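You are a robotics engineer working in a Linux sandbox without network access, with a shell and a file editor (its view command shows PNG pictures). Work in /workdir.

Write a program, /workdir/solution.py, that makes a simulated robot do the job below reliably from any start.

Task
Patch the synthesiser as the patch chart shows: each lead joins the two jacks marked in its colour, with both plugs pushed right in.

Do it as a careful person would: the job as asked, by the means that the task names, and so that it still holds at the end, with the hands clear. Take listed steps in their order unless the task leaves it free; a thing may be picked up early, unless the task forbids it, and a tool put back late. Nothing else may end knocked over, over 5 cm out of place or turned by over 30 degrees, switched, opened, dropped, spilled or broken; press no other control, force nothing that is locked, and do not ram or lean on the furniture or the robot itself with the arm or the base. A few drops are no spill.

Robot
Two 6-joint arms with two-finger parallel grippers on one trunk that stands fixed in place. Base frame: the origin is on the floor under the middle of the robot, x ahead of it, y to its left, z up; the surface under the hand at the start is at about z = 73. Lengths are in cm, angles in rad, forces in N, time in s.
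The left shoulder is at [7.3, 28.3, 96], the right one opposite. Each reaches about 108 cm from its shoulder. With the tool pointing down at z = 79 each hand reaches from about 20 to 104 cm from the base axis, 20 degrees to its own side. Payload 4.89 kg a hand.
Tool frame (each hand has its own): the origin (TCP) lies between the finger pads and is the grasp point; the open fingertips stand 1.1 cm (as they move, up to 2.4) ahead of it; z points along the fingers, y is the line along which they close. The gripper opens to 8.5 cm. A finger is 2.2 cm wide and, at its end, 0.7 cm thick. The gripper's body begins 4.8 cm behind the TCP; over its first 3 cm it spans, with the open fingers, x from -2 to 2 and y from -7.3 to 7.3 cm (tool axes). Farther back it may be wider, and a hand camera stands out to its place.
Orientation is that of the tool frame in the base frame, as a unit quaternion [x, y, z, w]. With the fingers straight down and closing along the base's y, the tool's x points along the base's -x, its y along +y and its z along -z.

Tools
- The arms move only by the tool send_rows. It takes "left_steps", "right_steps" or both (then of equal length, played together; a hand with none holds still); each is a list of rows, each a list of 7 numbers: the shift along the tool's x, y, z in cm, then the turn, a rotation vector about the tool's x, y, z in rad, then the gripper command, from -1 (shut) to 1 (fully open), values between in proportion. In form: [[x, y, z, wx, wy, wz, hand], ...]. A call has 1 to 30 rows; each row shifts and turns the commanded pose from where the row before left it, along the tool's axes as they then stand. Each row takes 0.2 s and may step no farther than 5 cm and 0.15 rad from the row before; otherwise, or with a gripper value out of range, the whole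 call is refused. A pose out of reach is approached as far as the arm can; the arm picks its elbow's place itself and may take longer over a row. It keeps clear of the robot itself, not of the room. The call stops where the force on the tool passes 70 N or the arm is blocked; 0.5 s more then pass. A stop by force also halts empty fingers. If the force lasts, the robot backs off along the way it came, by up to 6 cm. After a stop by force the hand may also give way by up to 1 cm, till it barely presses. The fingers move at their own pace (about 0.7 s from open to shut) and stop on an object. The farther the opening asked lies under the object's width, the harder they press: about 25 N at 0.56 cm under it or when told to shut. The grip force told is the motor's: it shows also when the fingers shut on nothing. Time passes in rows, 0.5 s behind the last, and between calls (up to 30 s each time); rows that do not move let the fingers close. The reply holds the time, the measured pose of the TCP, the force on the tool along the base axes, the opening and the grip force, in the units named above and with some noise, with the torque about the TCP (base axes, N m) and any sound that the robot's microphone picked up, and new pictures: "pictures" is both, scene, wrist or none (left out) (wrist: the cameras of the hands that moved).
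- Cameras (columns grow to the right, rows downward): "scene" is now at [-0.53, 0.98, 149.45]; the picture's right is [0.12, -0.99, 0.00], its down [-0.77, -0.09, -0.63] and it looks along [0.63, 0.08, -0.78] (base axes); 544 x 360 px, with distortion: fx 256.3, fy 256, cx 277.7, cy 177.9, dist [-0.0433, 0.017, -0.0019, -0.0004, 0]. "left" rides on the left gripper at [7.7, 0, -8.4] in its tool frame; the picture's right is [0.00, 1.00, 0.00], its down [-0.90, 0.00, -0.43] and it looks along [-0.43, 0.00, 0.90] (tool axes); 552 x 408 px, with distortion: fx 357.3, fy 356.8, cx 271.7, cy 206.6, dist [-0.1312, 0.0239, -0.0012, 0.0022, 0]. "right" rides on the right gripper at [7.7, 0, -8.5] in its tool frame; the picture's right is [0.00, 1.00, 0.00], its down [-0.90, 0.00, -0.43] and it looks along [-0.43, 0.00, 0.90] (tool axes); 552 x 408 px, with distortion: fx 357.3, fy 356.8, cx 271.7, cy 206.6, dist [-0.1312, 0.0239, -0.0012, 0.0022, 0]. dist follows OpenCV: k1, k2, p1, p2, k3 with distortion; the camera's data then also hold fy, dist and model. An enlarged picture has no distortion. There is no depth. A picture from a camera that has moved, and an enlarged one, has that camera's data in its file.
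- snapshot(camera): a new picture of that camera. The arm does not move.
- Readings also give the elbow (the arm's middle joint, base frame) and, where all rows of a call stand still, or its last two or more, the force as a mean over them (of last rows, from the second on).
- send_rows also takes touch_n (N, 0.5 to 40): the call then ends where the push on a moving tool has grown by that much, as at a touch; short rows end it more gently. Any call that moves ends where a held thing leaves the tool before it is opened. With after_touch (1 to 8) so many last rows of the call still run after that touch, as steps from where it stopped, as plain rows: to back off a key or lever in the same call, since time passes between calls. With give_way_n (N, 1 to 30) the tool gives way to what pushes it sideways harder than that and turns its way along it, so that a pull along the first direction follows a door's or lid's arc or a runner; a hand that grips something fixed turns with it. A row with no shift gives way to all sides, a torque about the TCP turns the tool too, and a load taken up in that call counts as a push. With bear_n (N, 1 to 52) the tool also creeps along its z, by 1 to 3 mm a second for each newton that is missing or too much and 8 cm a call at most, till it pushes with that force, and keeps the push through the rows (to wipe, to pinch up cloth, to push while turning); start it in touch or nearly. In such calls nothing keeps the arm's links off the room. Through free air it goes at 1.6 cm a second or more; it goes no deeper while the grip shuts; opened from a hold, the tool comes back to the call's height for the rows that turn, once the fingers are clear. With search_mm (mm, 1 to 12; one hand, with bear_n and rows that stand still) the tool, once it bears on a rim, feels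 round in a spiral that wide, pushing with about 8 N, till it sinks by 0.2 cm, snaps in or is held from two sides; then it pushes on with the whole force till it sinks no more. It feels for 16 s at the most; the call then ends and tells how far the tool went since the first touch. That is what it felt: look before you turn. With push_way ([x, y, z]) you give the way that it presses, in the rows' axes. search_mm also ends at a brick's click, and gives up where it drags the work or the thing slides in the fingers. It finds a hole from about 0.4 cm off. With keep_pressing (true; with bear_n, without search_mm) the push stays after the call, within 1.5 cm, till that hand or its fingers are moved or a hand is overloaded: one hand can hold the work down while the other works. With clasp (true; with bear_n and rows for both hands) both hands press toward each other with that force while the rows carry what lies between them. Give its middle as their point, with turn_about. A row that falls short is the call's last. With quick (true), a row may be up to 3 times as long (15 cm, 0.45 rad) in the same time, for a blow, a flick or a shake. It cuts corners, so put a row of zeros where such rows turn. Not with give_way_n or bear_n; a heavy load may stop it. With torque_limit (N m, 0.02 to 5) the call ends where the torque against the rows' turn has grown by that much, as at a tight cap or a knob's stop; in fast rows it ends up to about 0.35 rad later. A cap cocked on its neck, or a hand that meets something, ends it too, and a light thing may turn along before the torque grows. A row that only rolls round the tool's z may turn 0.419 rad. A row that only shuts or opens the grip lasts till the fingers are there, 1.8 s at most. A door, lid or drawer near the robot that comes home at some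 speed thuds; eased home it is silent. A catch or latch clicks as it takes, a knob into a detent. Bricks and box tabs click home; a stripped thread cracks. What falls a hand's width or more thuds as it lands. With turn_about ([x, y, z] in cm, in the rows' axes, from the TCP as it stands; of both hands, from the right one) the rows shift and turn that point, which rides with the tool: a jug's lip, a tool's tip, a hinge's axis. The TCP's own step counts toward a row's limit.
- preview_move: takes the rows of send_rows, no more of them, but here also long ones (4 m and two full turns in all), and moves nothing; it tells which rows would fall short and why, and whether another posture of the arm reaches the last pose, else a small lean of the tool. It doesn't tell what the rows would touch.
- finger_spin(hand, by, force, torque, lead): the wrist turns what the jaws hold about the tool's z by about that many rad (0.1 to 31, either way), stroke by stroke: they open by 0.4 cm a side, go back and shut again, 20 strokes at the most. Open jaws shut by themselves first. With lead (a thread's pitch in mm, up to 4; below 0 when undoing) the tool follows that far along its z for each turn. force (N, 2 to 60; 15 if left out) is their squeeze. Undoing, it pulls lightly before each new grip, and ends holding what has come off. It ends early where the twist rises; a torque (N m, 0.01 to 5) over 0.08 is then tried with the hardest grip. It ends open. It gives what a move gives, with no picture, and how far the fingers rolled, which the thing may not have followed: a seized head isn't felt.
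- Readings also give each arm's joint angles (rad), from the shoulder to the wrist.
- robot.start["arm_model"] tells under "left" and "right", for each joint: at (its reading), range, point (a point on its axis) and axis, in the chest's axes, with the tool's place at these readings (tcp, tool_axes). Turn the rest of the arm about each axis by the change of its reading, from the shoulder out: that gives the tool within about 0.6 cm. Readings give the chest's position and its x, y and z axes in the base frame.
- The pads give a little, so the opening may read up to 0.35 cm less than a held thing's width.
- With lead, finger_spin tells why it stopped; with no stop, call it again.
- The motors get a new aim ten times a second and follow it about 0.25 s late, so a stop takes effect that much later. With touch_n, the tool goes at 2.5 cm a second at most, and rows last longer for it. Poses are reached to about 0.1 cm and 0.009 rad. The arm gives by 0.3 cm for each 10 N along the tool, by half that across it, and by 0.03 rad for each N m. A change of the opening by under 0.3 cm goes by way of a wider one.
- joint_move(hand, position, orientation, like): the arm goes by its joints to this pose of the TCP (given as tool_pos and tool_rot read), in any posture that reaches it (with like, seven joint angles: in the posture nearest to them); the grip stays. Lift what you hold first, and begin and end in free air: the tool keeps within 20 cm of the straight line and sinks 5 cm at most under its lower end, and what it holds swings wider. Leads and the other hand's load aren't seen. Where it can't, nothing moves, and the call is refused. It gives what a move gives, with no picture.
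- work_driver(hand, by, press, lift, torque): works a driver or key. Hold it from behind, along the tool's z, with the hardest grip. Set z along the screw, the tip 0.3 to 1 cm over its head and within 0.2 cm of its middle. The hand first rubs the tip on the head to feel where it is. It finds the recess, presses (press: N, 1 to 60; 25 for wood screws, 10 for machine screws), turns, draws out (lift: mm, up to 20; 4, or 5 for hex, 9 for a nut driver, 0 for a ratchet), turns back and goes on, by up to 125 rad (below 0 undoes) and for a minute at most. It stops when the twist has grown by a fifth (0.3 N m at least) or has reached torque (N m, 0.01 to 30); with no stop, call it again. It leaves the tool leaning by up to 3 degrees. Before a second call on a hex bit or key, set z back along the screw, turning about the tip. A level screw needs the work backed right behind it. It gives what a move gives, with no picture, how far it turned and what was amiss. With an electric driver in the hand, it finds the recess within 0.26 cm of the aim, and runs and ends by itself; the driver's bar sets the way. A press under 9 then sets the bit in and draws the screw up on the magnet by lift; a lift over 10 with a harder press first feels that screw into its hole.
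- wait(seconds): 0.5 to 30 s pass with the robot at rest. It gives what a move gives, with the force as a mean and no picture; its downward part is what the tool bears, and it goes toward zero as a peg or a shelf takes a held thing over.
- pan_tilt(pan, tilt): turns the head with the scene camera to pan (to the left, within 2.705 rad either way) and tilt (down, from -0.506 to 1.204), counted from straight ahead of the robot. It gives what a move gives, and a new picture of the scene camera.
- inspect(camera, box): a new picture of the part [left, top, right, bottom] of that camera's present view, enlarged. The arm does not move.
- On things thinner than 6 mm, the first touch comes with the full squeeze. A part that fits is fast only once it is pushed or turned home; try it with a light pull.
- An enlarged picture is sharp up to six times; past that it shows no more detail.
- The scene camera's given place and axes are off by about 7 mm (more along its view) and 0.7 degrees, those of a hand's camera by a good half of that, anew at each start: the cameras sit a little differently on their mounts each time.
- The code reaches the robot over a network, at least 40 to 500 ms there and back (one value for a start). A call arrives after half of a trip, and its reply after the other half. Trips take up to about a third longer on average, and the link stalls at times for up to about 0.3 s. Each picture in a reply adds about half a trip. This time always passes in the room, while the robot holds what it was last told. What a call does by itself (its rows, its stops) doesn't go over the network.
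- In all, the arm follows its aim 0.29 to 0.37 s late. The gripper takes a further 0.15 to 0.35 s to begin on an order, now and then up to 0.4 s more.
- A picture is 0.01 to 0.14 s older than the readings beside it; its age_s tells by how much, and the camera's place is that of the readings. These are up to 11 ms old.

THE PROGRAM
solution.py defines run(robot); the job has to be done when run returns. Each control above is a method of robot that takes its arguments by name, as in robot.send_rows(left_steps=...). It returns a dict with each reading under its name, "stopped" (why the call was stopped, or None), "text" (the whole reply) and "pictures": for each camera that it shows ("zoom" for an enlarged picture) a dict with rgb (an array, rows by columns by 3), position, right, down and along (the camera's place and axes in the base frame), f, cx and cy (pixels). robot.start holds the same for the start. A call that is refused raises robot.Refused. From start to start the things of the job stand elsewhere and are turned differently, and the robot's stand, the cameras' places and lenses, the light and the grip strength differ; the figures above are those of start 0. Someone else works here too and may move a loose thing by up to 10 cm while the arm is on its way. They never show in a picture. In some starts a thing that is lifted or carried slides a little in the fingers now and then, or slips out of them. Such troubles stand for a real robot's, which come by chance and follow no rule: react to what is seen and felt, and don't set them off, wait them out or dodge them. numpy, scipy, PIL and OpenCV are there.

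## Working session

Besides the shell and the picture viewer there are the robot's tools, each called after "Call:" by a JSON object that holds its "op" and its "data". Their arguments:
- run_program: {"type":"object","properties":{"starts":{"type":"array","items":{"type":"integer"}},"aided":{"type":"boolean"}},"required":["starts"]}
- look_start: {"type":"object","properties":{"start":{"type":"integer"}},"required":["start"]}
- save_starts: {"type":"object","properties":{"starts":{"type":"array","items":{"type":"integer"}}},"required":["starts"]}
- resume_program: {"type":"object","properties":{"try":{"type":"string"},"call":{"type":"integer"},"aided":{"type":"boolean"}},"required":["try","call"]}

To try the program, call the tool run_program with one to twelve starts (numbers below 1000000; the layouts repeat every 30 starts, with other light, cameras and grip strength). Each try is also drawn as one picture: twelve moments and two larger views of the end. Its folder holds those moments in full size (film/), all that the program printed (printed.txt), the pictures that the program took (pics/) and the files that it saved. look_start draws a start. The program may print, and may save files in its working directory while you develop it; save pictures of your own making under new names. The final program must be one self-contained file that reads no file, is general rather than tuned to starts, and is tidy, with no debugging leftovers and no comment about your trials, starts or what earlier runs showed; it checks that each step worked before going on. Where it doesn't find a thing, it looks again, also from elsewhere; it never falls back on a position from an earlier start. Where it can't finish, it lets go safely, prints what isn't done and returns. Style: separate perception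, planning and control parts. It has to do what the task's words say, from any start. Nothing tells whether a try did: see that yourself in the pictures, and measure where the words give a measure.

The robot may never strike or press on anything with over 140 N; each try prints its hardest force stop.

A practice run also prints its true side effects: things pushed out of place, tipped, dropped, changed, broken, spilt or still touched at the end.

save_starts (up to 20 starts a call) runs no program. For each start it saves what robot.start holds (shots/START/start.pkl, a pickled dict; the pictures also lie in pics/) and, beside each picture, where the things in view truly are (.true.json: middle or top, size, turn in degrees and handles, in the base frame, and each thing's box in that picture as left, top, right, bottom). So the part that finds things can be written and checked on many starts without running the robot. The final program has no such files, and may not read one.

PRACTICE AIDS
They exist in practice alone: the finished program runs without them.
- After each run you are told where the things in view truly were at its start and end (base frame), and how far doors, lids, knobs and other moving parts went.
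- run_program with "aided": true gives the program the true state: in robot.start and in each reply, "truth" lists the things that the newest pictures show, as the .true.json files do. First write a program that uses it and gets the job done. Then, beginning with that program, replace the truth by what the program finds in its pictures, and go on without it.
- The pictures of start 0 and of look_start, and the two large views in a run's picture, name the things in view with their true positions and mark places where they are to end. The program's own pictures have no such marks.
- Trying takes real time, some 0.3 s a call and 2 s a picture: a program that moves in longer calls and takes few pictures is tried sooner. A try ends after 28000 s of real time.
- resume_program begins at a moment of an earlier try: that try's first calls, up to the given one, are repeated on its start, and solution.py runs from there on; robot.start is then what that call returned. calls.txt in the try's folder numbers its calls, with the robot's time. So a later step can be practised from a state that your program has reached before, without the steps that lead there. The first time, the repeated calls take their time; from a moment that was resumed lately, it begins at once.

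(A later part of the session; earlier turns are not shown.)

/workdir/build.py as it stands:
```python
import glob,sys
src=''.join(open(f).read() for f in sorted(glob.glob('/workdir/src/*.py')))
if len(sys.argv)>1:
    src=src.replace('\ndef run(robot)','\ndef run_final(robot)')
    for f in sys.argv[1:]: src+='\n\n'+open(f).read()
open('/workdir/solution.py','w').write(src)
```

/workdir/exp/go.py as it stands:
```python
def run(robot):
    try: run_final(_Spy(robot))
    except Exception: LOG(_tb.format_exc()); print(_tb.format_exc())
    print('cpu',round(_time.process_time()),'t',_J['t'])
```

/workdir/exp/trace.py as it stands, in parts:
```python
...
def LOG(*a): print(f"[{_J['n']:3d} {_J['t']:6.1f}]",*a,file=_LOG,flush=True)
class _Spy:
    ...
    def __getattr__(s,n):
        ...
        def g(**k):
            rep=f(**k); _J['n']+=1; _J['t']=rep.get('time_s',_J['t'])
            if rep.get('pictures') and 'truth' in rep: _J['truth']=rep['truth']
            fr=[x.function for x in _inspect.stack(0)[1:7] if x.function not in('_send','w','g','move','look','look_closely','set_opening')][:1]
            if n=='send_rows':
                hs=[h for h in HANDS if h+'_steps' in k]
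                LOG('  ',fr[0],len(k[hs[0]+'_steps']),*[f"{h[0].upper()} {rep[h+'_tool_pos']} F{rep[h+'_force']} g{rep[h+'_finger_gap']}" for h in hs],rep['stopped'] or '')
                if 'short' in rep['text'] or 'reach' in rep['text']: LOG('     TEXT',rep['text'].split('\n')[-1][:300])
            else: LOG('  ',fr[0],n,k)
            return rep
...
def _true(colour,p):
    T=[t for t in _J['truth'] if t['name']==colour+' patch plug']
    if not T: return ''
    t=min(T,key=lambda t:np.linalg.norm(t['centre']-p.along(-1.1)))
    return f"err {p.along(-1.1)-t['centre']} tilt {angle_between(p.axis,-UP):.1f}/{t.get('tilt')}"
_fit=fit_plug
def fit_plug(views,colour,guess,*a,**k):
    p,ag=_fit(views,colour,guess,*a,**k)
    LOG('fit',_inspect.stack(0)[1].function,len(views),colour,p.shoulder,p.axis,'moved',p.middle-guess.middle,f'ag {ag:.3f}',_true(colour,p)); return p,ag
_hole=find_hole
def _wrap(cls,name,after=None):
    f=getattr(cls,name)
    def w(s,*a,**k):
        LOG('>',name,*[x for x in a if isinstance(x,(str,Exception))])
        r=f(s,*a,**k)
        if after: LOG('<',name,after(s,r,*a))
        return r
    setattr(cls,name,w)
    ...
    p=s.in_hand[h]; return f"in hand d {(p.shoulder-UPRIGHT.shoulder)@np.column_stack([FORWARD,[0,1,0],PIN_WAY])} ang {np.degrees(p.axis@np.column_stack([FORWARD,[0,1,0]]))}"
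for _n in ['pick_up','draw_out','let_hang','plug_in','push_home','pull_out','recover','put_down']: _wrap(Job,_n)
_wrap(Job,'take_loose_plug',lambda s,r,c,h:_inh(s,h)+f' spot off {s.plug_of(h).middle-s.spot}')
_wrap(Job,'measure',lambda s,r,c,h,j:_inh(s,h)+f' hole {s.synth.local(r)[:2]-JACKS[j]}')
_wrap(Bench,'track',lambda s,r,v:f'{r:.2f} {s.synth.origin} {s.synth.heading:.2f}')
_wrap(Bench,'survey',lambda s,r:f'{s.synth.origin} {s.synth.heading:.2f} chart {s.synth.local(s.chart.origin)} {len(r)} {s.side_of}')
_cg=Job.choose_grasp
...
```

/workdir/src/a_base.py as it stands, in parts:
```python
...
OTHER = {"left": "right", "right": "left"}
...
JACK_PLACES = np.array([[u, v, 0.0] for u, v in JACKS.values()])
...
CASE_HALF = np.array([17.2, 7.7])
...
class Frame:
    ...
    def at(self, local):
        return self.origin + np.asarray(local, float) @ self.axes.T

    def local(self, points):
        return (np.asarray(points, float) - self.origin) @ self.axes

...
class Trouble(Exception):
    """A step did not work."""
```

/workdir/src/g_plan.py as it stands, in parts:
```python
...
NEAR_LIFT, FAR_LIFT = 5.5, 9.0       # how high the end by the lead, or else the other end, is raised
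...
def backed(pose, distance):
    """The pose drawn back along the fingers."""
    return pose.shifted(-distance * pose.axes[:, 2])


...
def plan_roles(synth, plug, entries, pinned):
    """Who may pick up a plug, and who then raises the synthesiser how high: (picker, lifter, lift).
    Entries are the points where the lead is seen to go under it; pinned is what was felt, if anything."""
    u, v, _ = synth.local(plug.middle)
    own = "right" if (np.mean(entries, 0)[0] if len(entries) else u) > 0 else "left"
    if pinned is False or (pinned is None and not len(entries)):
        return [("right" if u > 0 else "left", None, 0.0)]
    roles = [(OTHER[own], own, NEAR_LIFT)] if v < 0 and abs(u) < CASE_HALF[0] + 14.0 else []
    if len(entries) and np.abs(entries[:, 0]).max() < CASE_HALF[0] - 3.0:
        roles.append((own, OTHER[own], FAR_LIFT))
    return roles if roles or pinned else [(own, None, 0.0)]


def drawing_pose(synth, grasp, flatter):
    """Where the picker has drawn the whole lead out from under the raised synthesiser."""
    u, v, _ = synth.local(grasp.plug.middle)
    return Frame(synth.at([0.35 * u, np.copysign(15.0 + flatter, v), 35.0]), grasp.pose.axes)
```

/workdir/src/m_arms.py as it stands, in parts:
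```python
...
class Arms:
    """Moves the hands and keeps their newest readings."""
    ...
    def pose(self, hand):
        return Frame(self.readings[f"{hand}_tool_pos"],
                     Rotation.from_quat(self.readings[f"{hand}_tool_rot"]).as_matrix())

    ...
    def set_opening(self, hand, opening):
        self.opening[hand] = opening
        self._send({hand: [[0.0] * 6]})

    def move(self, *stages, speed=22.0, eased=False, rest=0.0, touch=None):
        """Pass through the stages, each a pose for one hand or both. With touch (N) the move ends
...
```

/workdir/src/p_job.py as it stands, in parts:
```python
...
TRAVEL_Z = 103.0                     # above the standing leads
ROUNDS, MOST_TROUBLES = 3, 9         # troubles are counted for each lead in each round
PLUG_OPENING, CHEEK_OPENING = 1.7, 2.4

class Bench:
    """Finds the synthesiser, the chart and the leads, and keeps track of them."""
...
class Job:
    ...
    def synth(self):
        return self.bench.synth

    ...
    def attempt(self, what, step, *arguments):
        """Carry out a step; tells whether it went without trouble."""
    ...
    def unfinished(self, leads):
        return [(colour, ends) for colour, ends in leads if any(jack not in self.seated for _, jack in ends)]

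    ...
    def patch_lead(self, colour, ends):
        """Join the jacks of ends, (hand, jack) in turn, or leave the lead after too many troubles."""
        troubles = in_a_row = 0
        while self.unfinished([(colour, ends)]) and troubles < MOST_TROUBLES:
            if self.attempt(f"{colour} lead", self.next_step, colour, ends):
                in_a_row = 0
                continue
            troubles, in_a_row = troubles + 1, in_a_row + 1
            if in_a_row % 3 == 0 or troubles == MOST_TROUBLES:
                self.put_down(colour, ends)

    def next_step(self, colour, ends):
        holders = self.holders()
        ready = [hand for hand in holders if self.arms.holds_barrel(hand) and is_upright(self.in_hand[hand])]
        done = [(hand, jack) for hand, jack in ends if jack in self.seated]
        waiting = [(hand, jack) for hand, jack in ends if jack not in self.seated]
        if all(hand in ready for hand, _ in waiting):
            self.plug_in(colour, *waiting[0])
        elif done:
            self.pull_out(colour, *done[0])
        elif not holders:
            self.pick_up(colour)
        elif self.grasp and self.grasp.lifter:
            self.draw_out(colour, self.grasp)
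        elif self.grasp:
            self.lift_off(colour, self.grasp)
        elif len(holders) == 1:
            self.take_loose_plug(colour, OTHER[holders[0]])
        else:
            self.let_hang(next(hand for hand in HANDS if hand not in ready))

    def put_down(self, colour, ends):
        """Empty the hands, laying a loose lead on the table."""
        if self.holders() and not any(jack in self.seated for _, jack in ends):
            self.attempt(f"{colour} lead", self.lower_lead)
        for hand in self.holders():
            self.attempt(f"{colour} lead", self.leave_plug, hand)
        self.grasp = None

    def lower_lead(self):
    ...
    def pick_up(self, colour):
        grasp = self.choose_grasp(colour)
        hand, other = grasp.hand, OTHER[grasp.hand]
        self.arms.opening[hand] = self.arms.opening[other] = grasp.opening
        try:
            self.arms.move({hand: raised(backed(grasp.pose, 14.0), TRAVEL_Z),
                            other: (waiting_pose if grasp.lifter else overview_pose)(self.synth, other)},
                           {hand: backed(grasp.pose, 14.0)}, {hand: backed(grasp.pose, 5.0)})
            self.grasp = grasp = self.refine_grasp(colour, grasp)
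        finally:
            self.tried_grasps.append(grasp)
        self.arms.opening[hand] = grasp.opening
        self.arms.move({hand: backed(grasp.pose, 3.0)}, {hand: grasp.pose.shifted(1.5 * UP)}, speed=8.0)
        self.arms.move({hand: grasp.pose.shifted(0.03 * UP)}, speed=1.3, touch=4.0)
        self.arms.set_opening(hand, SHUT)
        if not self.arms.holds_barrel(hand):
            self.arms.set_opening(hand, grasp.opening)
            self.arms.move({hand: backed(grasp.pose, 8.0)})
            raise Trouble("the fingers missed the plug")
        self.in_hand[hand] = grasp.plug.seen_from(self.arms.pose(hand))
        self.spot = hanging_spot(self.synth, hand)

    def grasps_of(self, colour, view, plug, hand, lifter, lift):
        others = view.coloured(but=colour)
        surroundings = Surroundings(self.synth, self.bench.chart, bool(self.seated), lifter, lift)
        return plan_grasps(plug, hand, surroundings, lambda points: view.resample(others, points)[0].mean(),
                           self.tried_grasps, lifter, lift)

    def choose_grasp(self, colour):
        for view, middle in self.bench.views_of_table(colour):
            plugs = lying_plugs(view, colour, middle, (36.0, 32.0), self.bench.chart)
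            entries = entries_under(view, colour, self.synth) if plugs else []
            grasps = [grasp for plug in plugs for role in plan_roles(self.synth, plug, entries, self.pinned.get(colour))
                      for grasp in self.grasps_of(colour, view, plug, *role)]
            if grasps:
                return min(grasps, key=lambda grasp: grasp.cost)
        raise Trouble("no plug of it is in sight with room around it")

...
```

```bash
cd /workdir && python3 - <<'E'
p='/workdir/src/p_job.py'; s=open(p).read()
a=s.index('        troubles = in_a_row = 0'); b=s.index('    def next_step(')
s=s[:a]+'''        in_a_row = 0
        for _ in range(MOST_STEPS):
            in_a_row = 0 if self.attempt(f"{colour} lead", self.next_step, colour, ends) else in_a_row + 1
            if not self.unfinished([(colour, ends)]):
                return
            if in_a_row == 2 * PATIENCE:
                break
            if in_a_row == PATIENCE:
                self.put_down(colour, ends)
        self.put_down(colour, ends)

'''+s[b:]
s=s.replace("ROUNDS, MOST_TROUBLES = 3, 9         # troubles are counted for each lead in each round\n","ROUNDS, MOST_STEPS = 3, 40           # steps are counted for each lead in each round\nPATIENCE = 3                         # troubles in a row after which a lead is put down\n")
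s=s.replace('''            self.attempt(f"{colour} lead", self.leave_plug, hand)
        self.grasp = None
''','''            self.attempt(f"{colour} lead", self.let_go, hand)
        self.grasp = None

    def let_go(self, hand):
        self.arms.set_opening(hand, PLUG_OPENING)
        self.arms.move({hand: backed(self.arms.pose(hand), 8.0)}, speed=10.0)
''')
s=s.replace('''            self.arms.set_opening(hand, grasp.opening)
            self.arms.move({hand: backed(grasp.pose, 8.0)})
            raise Trouble("the fingers missed the plug")''','''            self.let_go(hand)
            raise Trouble("the fingers missed the plug")''')
a=s.index('            grasps = [grasp for plug in plugs for role'); b=s.index('        raise Trouble("no plug of it is in sight')
s=s[:a]+'''            for pinned in [self.pinned[colour]] if colour in self.pinned else [len(entries) > 0, False]:
                grasps = [grasp for plug in plugs for role in plan_roles(self.synth, plug, entries, pinned)
                          for grasp in self.grasps_of(colour, view, plug, *role)]
                if grasps:
                    return min(grasps, key=lambda grasp: grasp.cost)
'''+s[b:]
open(p,'w').write(s)
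p='/workdir/src/g_plan.py'; s=open(p).read()
a=s.index('    Entries are the points where'); b=s.index('def drawing_pose')
s=s[:a]+'''    Entries are the points where the lead is seen to go under it."""
    u, v, _ = synth.local(plug.middle)
    own = "right" if (entries[:, 0].mean() if pinned and len(entries) else u) > 0 else "left"
    if not pinned:
        return [(own, None, 0.0)]
    roles = [(OTHER[own], own, NEAR_LIFT)] if v < 0 and abs(u) < CASE_HALF[0] + 14.0 else []
    if len(entries) and np.abs(entries[:, 0]).max() < CASE_HALF[0] - 3.0:
        roles.append((own, OTHER[own], FAR_LIFT))
    return roles


'''+s[b:]
open(p,'w').write(s)

p='/workdir/exp/trace.py'; s=open(p).read()
s=s.replace('''    p,ag=_fit(views,colour,guess,*a,**k)
    LOG('fit',_inspect.stack(0)[1].function,len(views),colour,p.shoulder,p.axis,'moved',p.middle-guess.middle,f'ag {ag:.3f}',_true(colour,p)); return p,ag''','''    p,*ag=_fit(views,colour,guess,*a,**k)
    LOG('fit',_inspect.stack(0)[1].function,len(views),colour,p.shoulder,p.axis,'moved',p.middle-guess.middle,'ag',*[f'{x:.3f}' for x in ag],_true(colour,p)); return (p,*ag)''')
s=s.replace("['pick_up','draw_out','let_hang','plug_in','push_home','pull_out','recover','put_down']","['pick_up','lift_off','draw_out','let_hang','plug_in','push_home','pull_out','press_again','put_down','check']")
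s=s.replace("_wrap(Bench,'track',lambda s,r,v:f'{r:.2f} {s.synth.origin} {s.synth.heading:.2f}')","""_tr=Bench._track_in
def _tr2(s,v):
    b=s.synth; r=_tr(s,v); LOG('track',r,f'{np.abs(s.synth.at(JACK_PLACES)-b.at(JACK_PLACES)).max():.2f} {s.synth.origin} {s.synth.heading:.2f}'); return r
Bench._track_in=_tr2
_print=print
def print(*a,**k):
    if 'file' not in k: LOG('!!',*a); _print(f"{_J['t']:.0f}s",*a)
    else: _print(*a,**k)
_ffh=Arms.feel_for_hole
def _ffh2(s,h): print('search',h); _ffh(s,h)
Arms.feel_for_hole=_ffh2""")
s=s.replace("{len(r)} {s.side_of}","{len(s.patch)}")
s=s.replace("rep['stopped'] or '')","(rep['stopped'] or '').split(';')[0].replace('the force on the tool changed by as much as was asked','TOUCH'),*[l for l in rep['text'].split('\\n') if l.startswith('heard') or 'since the first' in l])")
s=s.replace("'look_closely','set_opening')","'look_closely','set_opening','<genexpr>','<listcomp>','wait')")
open(p,'w').write(s)
E
cat exp/trace.py | tail -22; python3 build.py exp/trace.py exp/go.py; python3 -c "import solution"
```

```text
def _inh(s,h):
    p=s.in_hand[h]; return f"in hand d {(p.shoulder-UPRIGHT.shoulder)@np.column_stack([FORWARD,[0,1,0],PIN_WAY])} ang {np.degrees(p.axis@np.column_stack([FORWARD,[0,1,0]]))}"
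for _n in ['pick_up','lift_off','draw_out','let_hang','plug_in','push_home','pull_out','press_again','put_down','check']: _wrap(Job,_n)
_wrap(Job,'take_loose_plug',lambda s,r,c,h:_inh(s,h)+f' spot off {s.plug_of(h).middle-s.spot}')
_wrap(Job,'measure',lambda s,r,c,h,j:_inh(s,h)+f' hole {s.synth.local(r)[:2]-JACKS[j]}')
_tr=Bench._track_in
def _tr2(s,v):
    b=s.synth; r=_tr(s,v); LOG('track',r,f'{np.abs(s.synth.at(JACK_PLACES)-b.at(JACK_PLACES)).max():.2f} {s.synth.origin} {s.synth.heading:.2f}'); return r
Bench._track_in=_tr2
_print=print
def print(*a,**k):
    if 'file' not in k: LOG('!!',*a); _print(f"{_J['t']:.0f}s",*a)
    else: _print(*a,**k)
_ffh=Arms.feel_for_hole
def _ffh2(s,h): print('search',h); _ffh(s,h)
Arms.feel_for_hole=_ffh2
_wrap(Bench,'survey',lambda s,r:f'{s.synth.origin} {s.synth.heading:.2f} chart {s.synth.local(s.chart.origin)} {len(s.patch)}')
_cg=Job.choose_grasp
def _cg2(s,c):
    r=_cg(s,c); g=r[0] if isinstance(r,tuple) else r
    LOG('grasp',c,g.hand,g.lifter,g.lift,s.synth.local(g.pose.origin),'z',g.pose.axes[:,2],g.opening,round(g.cost,2)); return r
Job.choose_grasp=_cg2
```

Call:
{"op": "run_program", "data": {"starts": [0,11,18,1,5,14], "aided": true}}

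```text
start 0: the program ran to its end; ended at 645 s after 385 calls; force stops 0; side effects: none; picture: runs/020_start0/film.png
truly, at the start (base frame, cm): red patch lead middle [74.3, 32.0, 73.2]; red patch plug middle [58.1, 29.9, 73.5], turned 93.0 degrees; red patch plug middle [90.4, 34.3, 73.5], turned -122.0 degrees; yellow patch lead middle [69.1, 31.1, 73.4]; yellow patch plug middle [53.1, 34.8, 73.5], turned -103.0 degrees; yellow patch plug middle [85.3, 28.9, 73.5], turned 87.0 degrees; blue patch lead middle [75.1, -19.7, 73.5]; blue patch plug middle [67.3, -32.7, 74.2], turned 27.0 degrees; blue patch plug middle [89.3, -14.7, 73.5], turned 89.0 degrees; green patch lead middle [61.9, -11.9, 73.2]; green patch plug middle [46.3, -16.9, 73.5], turned 109.0 degrees; green patch plug middle [77.5, -7.0, 73.5], turned -75.0 degrees; purple patch lead middle [77.1, -21.5, 73.2]; purple patch plug middle [61.0, -24.3, 73.5], turned -83.0 degrees; purple patch plug middle [93.3, -18.6, 73.5], turned 102.0 degrees; synthesiser oscillator knob middle [63.6, 20.3, 78.7], turned to 0.0 degrees (shut 0.0, open 280.0)
truly, at the end (base frame, cm): red patch lead middle [60.9, 20.2, 85.7]; red patch plug middle [59.0, 13.9, 79.1], turned -82.0 degrees; red patch plug middle [59.2, 18.8, 79.1], turned -151.0 degrees; yellow patch lead middle [58.5, 6.5, 83.2]; yellow patch plug middle [54.6, 14.1, 79.2], turned -118.0 degrees; yellow patch plug middle [58.3, -3.2, 79.2], turned -82.0 degrees; blue patch lead middle [58.5, 4.6, 85.5]; blue patch plug middle [58.9, 10.6, 79.1], turned -44.0 degrees; blue patch plug middle [54.3, 6.1, 79.1], turned -94.0 degrees; green patch lead middle [60.9, 11.9, 85.4]; green patch plug middle [58.5, 1.4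, 79.1], turned 108.0 degrees; green patch plug middle [59.4, 22.1, 79.1], turned 73.0 degrees; purple patch lead middle [59.9, 14.8, 85.6]; purple patch plug middle [58.7, 6.0, 79.1], turned 108.0 degrees; purple patch plug middle [55.0, 22.4, 79.1], turned 74.0 degrees; extra long block middle [71.8, 53.5, 78.2], turned -95.0 degrees
truly, parts that move: synthesiser oscillator knob turns from 0 (shut) to 280 (open) degrees: 0 at the start, 0 to 0 on the way, 0 at the end; synthesiser amplifier knob turns from 0 (shut) to 280 (open) degrees: 0 at the start, 0 to 0 on the way, 0 at the end; synthesiser modulator knob turns from 0 (shut) to 280 (open) degrees: 140 at the start, 140 to 140 on the way, 140 at the end; synthesiser envelope knob turns from 0 (shut) to 280 (open) degrees: 0 at the start, 0 to 0 on the way, 0 at the end; synthesiser filter knob turns from 0 (shut) to 280 (open) degrees: 140 at the start, 140 to 140 on the way, 140 at the end
82s red lead: the left hand fell short of its goal
110s search left
244s search right
336s search right
363s search left
375s blue lead: the left hand fell short of its goal
377s blue lead: the left hand fell short of its goal
380s blue lead: the left hand fell short of its goal
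382s blue lead: the left hand fell short of its goal
384s blue lead: the left hand fell short of its goal
386s blue lead: the left hand fell short of its goal
491s search left
645s cpu 66 t 644.7

start 11: the program ran to its end; ended at 687 s after 383 calls; force stops 0; side effects: none; picture: runs/020_start11/film.png
truly, at the start (base frame, cm): red patch lead middle [67.3, 24.1, 73.3]; red patch plug middle [50.9, 23.0, 73.5], turned 100.0 degrees; red patch plug middle [83.6, 24.8, 73.5], turned -88.0 degrees; yellow patch lead middle [65.8, 16.5, 73.2]; yellow patch plug middle [49.5, 14.6, 73.5], turned -86.0 degrees; yellow patch plug middle [82.1, 18.4, 73.5], turned 98.0 degrees; blue patch lead middle [69.2, -10.6, 73.2]; blue patch plug middle [52.9, -11.8, 73.5], turned 97.0 degrees; blue patch plug middle [85.6, -9.4, 73.5], turned 173.0 degrees; green patch lead middle [64.8, -16.8, 73.2]; green patch plug middle [48.4, -17.3, 73.5], turned 93.0 degrees; green patch plug middle [81.2, -16.4, 73.5], turned -91.0 degrees; purple patch lead middle [72.7, -18.9, 73.2]; purple patch plug middle [56.3, -18.3, 73.5], turned -95.0 degrees; purple patch plug middle [89.1, -19.4, 73.5], turned 89.0 degrees; red t-shirt middle [68.9, -39.7, 74.0]
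truly, at the end (base frame, cm): red patch lead middle [67.5, 16.7, 85.7]; red patch plug middle [63.9, 14.0, 79.1], turned 120.0 degrees; red patch plug middle [63.5, 18.8, 79.1], turned 88.0 degrees; yellow patch lead middle [62.5, 5.5, 86.8]; yellow patch plug middle [65.5, -3.1, 79.1], turned 125.0 degrees; yellow patch plug middle [59.6, 13.7, 79.1], turned 82.0 degrees; blue patch lead middle [64.9, 6.9, 87.0]; blue patch plug middle [60.3, 5.7, 79.1], turned 97.0 degrees; blue patch plug middle [64.2, 10.7, 79.1], turned 87.0 degrees; green patch lead middle [65.8, 12.2, 85.6]; green patch plug middle [65.1, 1.5, 79.1], turned 125.0 degrees; green patch plug middle [63.2, 22.2, 79.1], turned 78.0 degrees; purple patch lead middle [64.4, 14.9, 86.0]; purple patch plug middle [64.7, 6.1, 79.1], turned 112.0 degrees; purple patch plug middle [58.8, 21.8, 79.2], turned 80.0 degrees; extra long block middle [71.8, 53.5, 78.2], turned -95.0 degrees
truly, parts that move: synthesiser amplifier knob turns from 0 (shut) to 280 (open) degrees: 0 at the start, 0 to 0 on the way, 0 at the end; synthesiser oscillator knob turns from 0 (shut) to 280 (open) degrees: 0 at the start, 0 to 0 on the way, 0 at the end; synthesiser modulator knob turns from 0 (shut) to 280 (open) degrees: 140 at the start, 140 to 140 on the way, 140 at the end; synthesiser envelope knob turns from 0 (shut) to 280 (open) degrees: 0 at the start, 0 to 0 on the way, 0 at the end; synthesiser filter knob turns from 0 (shut) to 280 (open) degrees: 140 at the start, 140 to 140 on the way, 140 at the end
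506s search right
687s cpu 61 t 687.1

start 18: the program ran to its end; ended at 785 s after 390 calls; force stops 0; side effects: none; picture: runs/020_start18/film.png
truly, at the start (base frame, cm): red patch lead middle [70.2, 36.0, 73.2]; red patch plug middle [53.8, 35.5, 73.5], turned 95.0 degrees; red patch plug middle [86.6, 36.5, 73.5], turned -97.0 degrees; yellow patch lead middle [60.2, 28.2, 73.3]; yellow patch plug middle [44.3, 24.3, 73.5], turned 106.0 degrees; yellow patch plug middle [76.1, 32.0, 73.5], turned -79.0 degrees; blue patch lead middle [62.3, -3.9, 73.2]; blue patch plug middle [45.9, -4.4, 73.5], turned 96.0 degrees; blue patch plug middle [78.7, -3.4, 73.5], turned 102.0 degrees; green patch lead middle [62.2, 0.8, 73.2]; green patch plug middle [45.8, 0.2, 73.5], turned 94.0 degrees; green patch plug middle [78.6, 1.4, 73.5], turned -90.0 degrees; purple patch lead middle [70.4, -18.4, 73.2]; purple patch plug middle [54.4, -14.9, 73.5], turned -105.0 degrees; purple patch plug middle [86.5, -21.7, 73.5], turned 80.0 degrees; synthesiser oscillator knob middle [67.6, 23.7, 78.7], turned to 0.0 degrees (shut 0.0, open 280.0)
truly, at the end (base frame, cm): red patch lead middle [66.3, 20.6, 87.0]; red patch plug middle [63.3, 23.0, 79.1], turned -115.0 degrees; red patch plug middle [63.1, 18.2, 79.1], turned -85.0 degrees; yellow patch lead middle [61.1, 9.8, 86.9]; yellow patch plug middle [62.5, 1.0, 79.1], turned 119.0 degrees; yellow patch plug middle [58.7, 18.4, 79.1], turned 70.0 degrees; blue patch lead middle [62.1, 14.0, 87.6]; blue patch plug middle [63.0, 14.8, 79.1], turned -135.0 degrees; blue patch plug middle [58.4, 10.3, 79.1], turned -85.0 degrees; green patch lead middle [64.0, 15.5, 85.9]; green patch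 plug middle [63.4, 26.4, 79.1], turned -110.0 degrees; green patch plug middle [62.6, 5.6, 79.1], turned -81.0 degrees; purple patch lead middle [63.1, 18.9, 86.4]; purple patch plug middle [62.8, 10.2, 79.1], turned 106.0 degrees; purple patch plug middle [59.0, 26.5, 79.2], turned 76.0 degrees; extra long block middle [66.8, 58.5, 78.2], turned -95.0 degrees
truly, parts that move: synthesiser oscillator knob turns from 0 (shut) to 280 (open) degrees: 0 at the start, 0 to 0 on the way, 0 at the end; synthesiser amplifier knob turns from 0 (shut) to 280 (open) degrees: 0 at the start, 0 to 0 on the way, 0 at the end; synthesiser modulator knob turns from 0 (shut) to 280 (open) degrees: 140 at the start, 140 to 140 on the way, 140 at the end; synthesiser filter knob turns from 0 (shut) to 280 (open) degrees: 140 at the start, 140 to 140 on the way, 140 at the end; synthesiser envelope knob turns from 0 (shut) to 280 (open) degrees: 0 at the start, 0 to 0 on the way, 0 at the end
563s search left
784s cpu 62 t 784.5

start 1: the program ran to its end; ended at 2372 s after 1214 calls; force stops 0; side effects: patch red a on the floor; patch red b on the floor; picture: runs/020_start1/film.png
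truly, at the start (base frame, cm): red patch lead middle [69.9, 23.0, 73.2]; red patch plug middle [53.5, 23.3, 73.5], turned 92.0 degrees; red patch plug middle [86.3, 22.7, 73.5], turned -100.0 degrees; yellow patch lead middle [74.1, 18.4, 73.2]; yellow patch plug middle [57.8, 19.9, 73.5], turned -99.0 degrees; yellow patch plug middle [90.5, 17.0, 73.5], turned 86.0 degrees; blue patch lead middle [73.5, -13.0, 73.4]; blue patch plug middle [87.1, -21.0, 73.5], turned 71.0 degrees; green patch lead middle [55.2, -32.9, 73.7]; green patch plug middle [51.2, -17.8, 73.5], turned 30.0 degrees; green patch plug middle [50.3, -47.3, 73.6], turned 154.0 degrees; purple patch lead middle [69.0, -28.6, 73.2]; purple patch plug middle [52.8, -31.2, 73.5], turned -82.0 degrees; purple patch plug middle [85.2, -25.9, 73.5], turned 101.0 degrees; synthesiser oscillator knob middle [61.7, 9.3, 78.7], turned to 0.0 degrees (shut 0.0, open 280.0); synthesiser filter knob middle [62.6, 1.2, 78.7], turned to 140.0 degrees (shut 0.0, open 280.0)
truly, at the end (base frame, cm): red patch lead middle [28.0, 24.2, 0.4]; yellow patch lead middle [46.6, 11.9, 73.5]; yellow patch plug middle [49.5, 15.5, 73.5], turned -71.0 degrees; blue patch lead middle [59.2, -6.4, 85.6]; blue patch plug middle [58.6, -0.8, 79.1], turned 42.0 degrees; blue patch plug middle [54.7, -5.8, 79.1], turned -161.0 degrees; green patch lead middle [60.3, 0.9, 85.6]; green patch plug middle [57.3, 10.8, 79.1], turned -79.0 degrees; green patch plug middle [59.6, -9.9, 79.1], turned -93.0 degrees; purple patch lead middle [58.8, 3.6, 85.9]; purple patch plug middle [59.1, -5.3, 79.1], turned 109.0 degrees; purple patch plug middle [52.9, 10.3, 79.1], turned 85.0 degrees; extra long block middle [71.8, 43.5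, 78.2], turned -95.0 degrees; red t-shirt middle [68.8, -49.6, 74.0]; short block middle [71.8, 51.5, 74.5], turned -85.0 degrees
truly, parts that move: synthesiser oscillator knob turns from 0 (shut) to 280 (open) degrees: 0 at the start, 0 to 0 on the way, 0 at the end; synthesiser filter knob turns from 0 (shut) to 280 (open) degrees: 140 at the start, 140 to 140 on the way, 140 at the end; synthesiser amplifier knob turns from 0 (shut) to 280 (open) degrees: 0 at the start, 0 to 0 on the way, 0 at the end; synthesiser modulator knob turns from 0 (shut) to 280 (open) degrees: 140 at the start, 140 to 140 on the way, 140 at the end; synthesiser envelope knob turns from 0 (shut) to 280 (open) degrees: 0 at the start, 0 to 0 on the way, 0 at the end
g do not agree
1421s red lead: no plug of it is in sight with room around it
1446s red lead: no plug of it is in sight with room around it
1471s red lead: no plug of it is in sight with room around it
1496s red lead: no plug of it is in sight with room around it
1521s red lead: no plug of it is in sight with room around it
1548s red lead: no plug of it is in sight with room around it
1607s yellow lead: the views of the hanging plug do not agree
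1620s yellow lead: the views of the hanging plug do not agree
1633s yellow lead: the views of the hanging plug do not agree
1731s yellow lead: the left hand fell short of its goal
1734s yellow lead: the left hand fell short of its goal
1737s yellow lead: the left hand fell short of its goal
1741s yellow lead: the left hand fell short of its goal
1759s yellow lead: there is no room around the plug
1811s yellow lead: the right hand fell short of its goal
1826s yellow lead: the right hand fell short of its goal
1842s yellow lead: the right hand fell short of its goal
1903s yellow lead: the views of the hanging plug do not agree
1915s yellow lead: the views of the hanging plug do not agree
1926s yellow lead: the views of the hanging plug do not agree
1984s yellow lead: the hanging plug is out of sight
2020s yellow lead: the left hand fell short of its goal
2024s yellow lead: the left hand fell short of its goal
2029s yellow lead: the left hand fell short of its goal
2032s yellow lead: the left hand fell short of its goal
2058s yellow lead: the fingers missed the plug
2073s yellow lead: the plug is no longer where it was seen
2088s yellow lead: the plug is no longer where it was seen
2127s red lead: no plug of it is in sight with room around it
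2154s red lead: no plug of it is in sight with room around it
2179s red lead: no plug of it is in sight with room around it
2206s red lead: no plug of it is in sight with room around it
2231s red lead: no plug of it is in sight with room around it
2257s red lead: no plug of it is in sight with room around it
2272s yellow lead: the plug is no longer where it was seen
2295s yellow lead: the fingers missed the plug
2309s yellow lead: the plug is no longer where it was seen
2324s yellow lead: the plug is no longer where it was seen
2338s yellow lead: the plug is no longer where it was seen
2353s yellow lead: the plug is no longer where it was seen
2372s Not done: the red lead from OSC RAMP to FILTER IN.
2372s Not done: the yellow lead from AMP IN to FILTER OUT.
2372s cpu 243 t 2372.2

start 5: the program ran to its end; ended at 2835 s after 1492 calls; force stops 0; side effects: none; picture: runs/020_start5/film.png
truly, at the start (base frame, cm): red patch lead middle [69.1, 25.0, 73.2]; red patch plug middle [52.8, 27.2, 73.5], turned 85.0 degrees; red patch plug middle [85.3, 22.8, 73.5], turned -107.0 degrees; yellow patch lead middle [54.3, 16.4, 73.2]; yellow patch plug middle [38.7, 21.5, 73.5], turned -110.0 degrees; yellow patch plug middle [69.9, 11.4, 73.5], turned 74.0 degrees; blue patch lead middle [53.6, -14.5, 73.2]; blue patch plug middle [37.5, -11.3, 73.5], turned 87.0 degrees; blue patch plug middle [69.7, -17.7, 73.5], turned -140.0 degrees; green patch lead middle [55.9, -16.8, 73.4]; green patch plug middle [39.8, -20.1, 73.5], turned 100.0 degrees; green patch plug middle [72.1, -14.4, 73.5], turned -82.0 degrees; purple patch lead middle [57.2, -27.7, 73.2]; purple patch plug middle [41.2, -24.2, 73.5], turned -105.0 degrees; purple patch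 plug middle [73.3, -31.2, 73.5], turned 79.0 degrees; synthesiser oscillator knob middle [58.8, 13.0, 78.7], turned to 0.0 degrees (shut 0.0, open 280.0)
truly, at the end (base frame, cm): red patch lead middle [57.2, 8.7, 86.9]; red patch plug middle [54.4, 11.7, 79.1], turned -112.0 degrees; red patch plug middle [53.7, 6.9, 79.1], turned -85.0 degrees; yellow patch lead middle [52.6, -0.4, 85.9]; yellow patch plug middle [51.3, -10.1, 79.1], turned 6.0 degrees; yellow patch plug middle [49.4, 7.6, 79.1], turned 94.0 degrees; blue patch lead middle [52.4, 4.5, 86.4]; blue patch plug middle [53.2, 3.6, 79.1], turned -124.0 degrees; blue patch plug middle [48.2, -0.4, 79.1], turned -83.0 degrees; green patch lead middle [46.1, -45.2, 74.3]; green patch plug middle [44.0, -32.9, 73.7], turned 82.0 degrees; green patch plug middle [47.5, -53.2, 73.5], turned 136.0 degrees; purple patch lead middle [67.2, 18.0, 75.6]; purple patch plug middle [57.9, 19.6, 75.5], turned 104.0 degrees; purple patch plug middle [73.4, 13.5, 73.5], turned -56.0 degrees; extra long block middle [61.8, 48.5, 78.2], turned -95.0 degrees
truly, parts that move: synthesiser oscillator knob turns from 0 (shut) to 280 (open) degrees: 0 at the start, 0 to 0 on the way, 0 at the end; synthesiser amplifier knob turns from 0 (shut) to 280 (open) degrees: 0 at the start, 0 to 0 on the way, 0 at the end; synthesiser filter knob turns from 0 (shut) to 280 (open) degrees: 140 at the start, 140 to 140 on the way, 140 at the end; synthesiser modulator knob turns from 0 (shut) to 280 (open) degrees: 140 at the start, 140 to 140 on the way, 140 at the end; synthesiser envelope knob turns from 0 (shut) to 280 (open) degrees: 0 at the start, 0 to 0 on the way, 0 at the end
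lead: the hanging plug is not in sight
1808s purple lead: the hanging plug is not in sight
1815s purple lead: the hanging plug is not in sight
1821s purple lead: the hanging plug is not in sight
1878s purple lead: the hanging plug is not in sight
1885s purple lead: the hanging plug is not in sight
1891s purple lead: the hanging plug is not in sight
1944s purple lead: the hanging plug is not in sight
1951s purple lead: the hanging plug is not in sight
1957s purple lead: the hanging plug is not in sight
2075s search left
2119s green lead: no plug of it is in sight with room around it
2143s green lead: no plug of it is in sight with room around it
2167s green lead: no plug of it is in sight with room around it
2190s green lead: no plug of it is in sight with room around it
2212s green lead: no plug of it is in sight with room around it
2236s green lead: no plug of it is in sight with room around it
2292s purple lead: the fingers missed the hanging plug
2302s purple lead: the views of the hanging plug do not agree
2313s purple lead: the views of the hanging plug do not agree
2379s purple lead: the views of the hanging plug do not agree
2390s purple lead: the views of the hanging plug do not agree
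2400s purple lead: the views of the hanging plug do not agree
2459s purple lead: the views of the hanging plug do not agree
2470s purple lead: the views of the hanging plug do not agree
2482s purple lead: the views of the hanging plug do not agree
2541s purple lead: the views of the hanging plug do not agree
2552s purple lead: the hanging plug is out of sight
2577s purple lead: the right hand fell short of its goal
2580s purple lead: the right hand fell short of its goal
2582s purple lead: the right hand fell short of its goal
2585s purple lead: the right hand fell short of its goal
2602s purple lead: the plug is no longer where it was seen
2646s purple lead: the views of the hanging plug do not agree
2656s purple lead: the views of the hanging plug do not agree
2666s purple lead: the views of the hanging plug do not agree
2720s purple lead: the hanging plug is not in sight
2727s purple lead: the hanging plug is not in sight
2734s purple lead: the hanging plug is not in sight
2794s purple lead: the hanging plug is not in sight
2801s purple lead: the hanging plug is not in sight
2808s purple lead: the hanging plug is not in sight
2835s Not done: the green lead from OSC PITCH to LFO OUT.
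2835s Not done: the purple lead from ENV GATE to OSC PULSE.
2835s cpu 283 t 2834.8

start 14: the program ran to its end; ended at 563 s after 344 calls; force stops 0; side effects: none; picture: runs/020_start14/film.png
truly, at the start (base frame, cm): red patch lead middle [80.1, 18.3, 73.2]; red patch plug middle [63.8, 19.8, 73.5], turned 88.0 degrees; red patch plug middle [96.5, 16.8, 73.5], turned -104.0 degrees; yellow patch lead middle [68.1, 14.5, 73.2]; yellow patch plug middle [51.7, 13.9, 73.5], turned -92.0 degrees; yellow patch plug middle [84.5, 15.2, 73.5], turned 94.0 degrees; blue patch lead middle [73.1, -29.5, 73.3]; blue patch plug middle [57.0, -26.5, 73.5], turned 77.0 degrees; blue patch plug middle [89.4, -31.4, 73.5], turned -94.0 degrees; green patch lead middle [64.7, -28.3, 73.2]; green patch plug middle [80.8, -25.7, 73.5], turned -84.0 degrees; purple patch lead middle [81.6, -34.5, 73.2]; purple patch plug middle [65.2, -35.5, 73.5], turned -90.0 degrees; purple patch plug middle [97.9, -33.5, 73.5], turned 95.0 degrees; synthesiser oscillator knob middle [62.5, 4.0, 78.7], turned to 0.0 degrees (shut 0.0, open 280.0); synthesiser amplifier knob middle [65.7, -19.5, 78.7], turned to 0.0 degrees (shut 0.0, open 280.0)
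truly, at the end (base frame, cm): red patch lead middle [62.3, -0.3, 86.7]; red patch plug middle [58.5, 1.8, 79.1], turned -95.0 degrees; red patch plug middle [59.1, -3.0, 79.1], turned -74.0 degrees; yellow patch lead middle [60.9, -10.7, 85.5]; yellow patch plug middle [61.5, -20.0, 79.1], turned -75.0 degrees; yellow patch plug middle [54.8, -3.6, 79.1], turned -128.0 degrees; blue patch lead middle [60.7, -12.1, 85.0]; blue patch plug middle [59.6, -6.4, 79.1], turned 170.0 degrees; blue patch plug middle [55.9, -11.5, 79.1], turned 58.0 degrees; green patch lead middle [61.2, -4.7, 85.5]; green patch plug middle [60.9, -15.5, 79.1], turned 116.0 degrees; green patch plug middle [58.0, 5.1, 79.1], turned 79.0 degrees; purple patch lead middle [59.7, -2.0, 85.9]; purple patch plug middle [60.2, -10.9, 79.1], turned 120.0 degrees; purple patch plug middle [53.7, 4.5, 79.1], turned 80.0 degrees; extra long block middle [71.8, 38.5, 78.2], turned -95.0 degrees
truly, parts that move: synthesiser oscillator knob turns from 0 (shut) to 280 (open) degrees: 0 at the start, 0 to 0 on the way, 0 at the end; synthesiser amplifier knob turns from 0 (shut) to 280 (open) degrees: 0 at the start, 0 to 0 on the way, 0 at the end; synthesiser modulator knob turns from 0 (shut) to 280 (open) degrees: 140 at the start, 140 to 140 on the way, 140 at the end; synthesiser envelope knob turns from 0 (shut) to 280 (open) degrees: 0 at the start, 0 to 0 on the way, 0 at the end; synthesiser filter knob turns from 0 (shut) to 280 (open) degrees: 140 at the start, 140 to 140 on the way, 140 at the end
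92s search left
295s search right
537s search left
563s cpu 63 t 562.8
```

```bash
cd /workdir && ls && wc -l src/*.py && ls runs | tail -8 && grep -n '!!' runs/020_start1/trace.txt | head -80
```

```text
__pycache__
build.py
dev.py
exp
lib0.py
meas1.py
mont.py
pics
runs
shots
solution.py
src
start0
synths.pkl
t1.py
t10.py
t11.py
t12.py
t13.py
t2.py
t3.py
t4.py
t5.py
t6.py
t7.py
t8.py
t9.py
trace.txt
v
  154 src/a_base.py
  121 src/b_view.py
  182 src/c_synth.py
  186 src/d_plug.py
  262 src/g_plan.py
  132 src/m_arms.py
  559 src/p_job.py
 1596 total
018_start0
019_start18
020_start0
020_start1
020_start11
020_start14
020_start18
020_start5
67:[ 45   88.8] !! red lead: the left hand fell short of its goal
80:[ 52   97.1] !! red lead: the left hand fell short of its goal
93:[ 59  105.5] !! red lead: the left hand fell short of its goal
98:[ 61  108.8] !! red lead: the left hand fell short of its goal
152:[ 96  184.0] !! red lead: the left hand fell short of its goal
164:[103  193.2] !! red lead: the left hand fell short of its goal
177:[110  201.7] !! red lead: the left hand fell short of its goal
182:[112  204.9] !! red lead: the left hand fell short of its goal
235:[145  277.4] !! red lead: the left hand fell short of its goal
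248:[152  285.9] !! red lead: the left hand fell short of its goal
261:[159  295.1] !! red lead: the left hand fell short of its goal
266:[161  298.4] !! red lead: the left hand fell short of its goal
287:[179  327.5] !! red lead: no plug of it is in sight with room around it
306:[195  354.1] !! red lead: no plug of it is in sight with room around it
325:[211  381.4] !! red lead: no plug of it is in sight with room around it
423:[273  504.3] !! search right
616:[402  777.2] !! search left
639:[416  804.5] !! search right
698:[453  885.3] !! yellow lead: the left hand fell short of its goal
711:[460  893.8] !! yellow lead: the left hand fell short of its goal
724:[467  902.5] !! yellow lead: the left hand fell short of its goal
729:[469  906.0] !! yellow lead: the left hand fell short of its goal
783:[503  978.8] !! yellow lead: the left hand fell short of its goal
796:[510  987.5] !! yellow lead: the left hand fell short of its goal
809:[517  996.3] !! yellow lead: the left hand fell short of its goal
814:[519  999.8] !! yellow lead: the left hand fell short of its goal
863:[550 1070.0] !! yellow lead: the left hand fell short of its goal
871:[554 1074.8] !! yellow lead: the left hand fell short of its goal
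879:[558 1079.6] !! yellow lead: the left hand fell short of its goal
884:[560 1083.0] !! yellow lead: the left hand fell short of its goal
919:[581 1135.1] !! yellow lead: the views of the hanging plug do not agree
925:[585 1140.7] !! yellow lead: the hanging plug is out of sight
931:[589 1145.5] !! yellow lead: the hanging plug is out of sight
996:[632 1239.8] !! yellow lead: the hanging plug is out of sight
1004:[636 1246.2] !! yellow lead: the left hand fell short of its goal
1011:[640 1248.8] !! yellow lead: the hanging plug is out of sight
1016:[642 1254.2] !! yellow lead: the left hand fell short of its goal
1030:[650 1271.0] !! yellow lead: the plug is no longer where it was seen
1062:[669 1317.5] !! yellow lead: the views of the hanging plug do not agree
1076:[677 1329.7] !! yellow lead: the views of the hanging plug do not agree
1090:[685 1342.1] !! yellow lead: the views of the hanging plug do not agree
1154:[728 1421.3] !! red lead: no plug of it is in sight with room around it
1175:[744 1445.7] !! red lead: no plug of it is in sight with room around it
1195:[760 1470.7] !! red lead: no plug of it is in sight with room around it
1216:[776 1495.9] !! red lead: no plug of it is in sight with room around it
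1236:[792 1521.2] !! red lead: no plug of it is in sight with room around it
1256:[808 1548.5] !! red lead: no plug of it is in sight with room around it
1293:[831 1607.1] !! yellow lead: the views of the hanging plug do not agree
1307:[839 1619.8] !! yellow lead: the views of the hanging plug do not agree
1321:[847 1633.3] !! yellow lead: the views of the hanging plug do not agree
1389:[890 1731.2] !! yellow lead: the left hand fell short of its goal
1394:[892 1733.9] !! yellow lead: the left hand fell short of its goal
1399:[894 1736.6] !! yellow lead: the left hand fell short of its goal
1404:[896 1740.7] !! yellow lead: the left hand fell short of its goal
1419:[904 1758.6] !! yellow lead: there is no room around the plug
1454:[925 1810.9] !! yellow lead: the right hand fell short of its goal
1470:[934 1826.3] !! yellow lead: the right hand fell short of its goal
1486:[943 1841.7] !! yellow lead: the right hand fell short of its goal
1522:[966 1902.9] !! yellow lead: the views of the hanging plug do not agree
1536:[974 1914.8] !! yellow lead: the views of the hanging plug do not agree
1550:[982 1926.4] !! yellow lead: the views of the hanging plug do not agree
1579:[1001 1983.8] !! yellow lead: the hanging plug is out of sight
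1611:[1022 2019.7] !! yellow lead: the left hand fell short of its goal
1619:[1026 2024.4] !! yellow lead: the left hand fell short of its goal
1627:[1030 2029.2] !! yellow lead: the left hand fell short of its goal
1632:[1032 2032.5] !! yellow lead: the left hand fell short of its goal
1651:[1044 2057.7] !! yellow lead: the fingers missed the plug
1663:[1050 2072.9] !! yellow lead: the plug is no longer where it was seen
1675:[1056 2087.6] !! yellow lead: the plug is no longer where it was seen
1714:[1082 2126.7] !! red lead: no plug of it is in sight with room around it
1734:[1098 2153.7] !! red lead: no plug of it is in sight with room around it
1753:[1114 2179.4] !! red lead: no plug of it is in sight with room around it
1773:[1130 2205.7] !! red lead: no plug of it is in sight with room around it
1792:[1146 2231.1] !! red lead: no plug of it is in sight with room around it
1811:[1162 2256.6] !! red lead: no plug of it is in sight with room around it
1824:[1168 2271.8] !! yellow lead: the plug is no longer where it was seen
1841:[1178 2294.7] !! yellow lead: the fingers missed the plug
1853:[1184 2309.2] !! yellow lead: the plug is no longer where it was seen
1866:[1190 2323.6] !! yellow lead: the plug is no longer where it was seen
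1878:[1196 2338.3] !! yellow lead: the plug is no longer where it was seen
```

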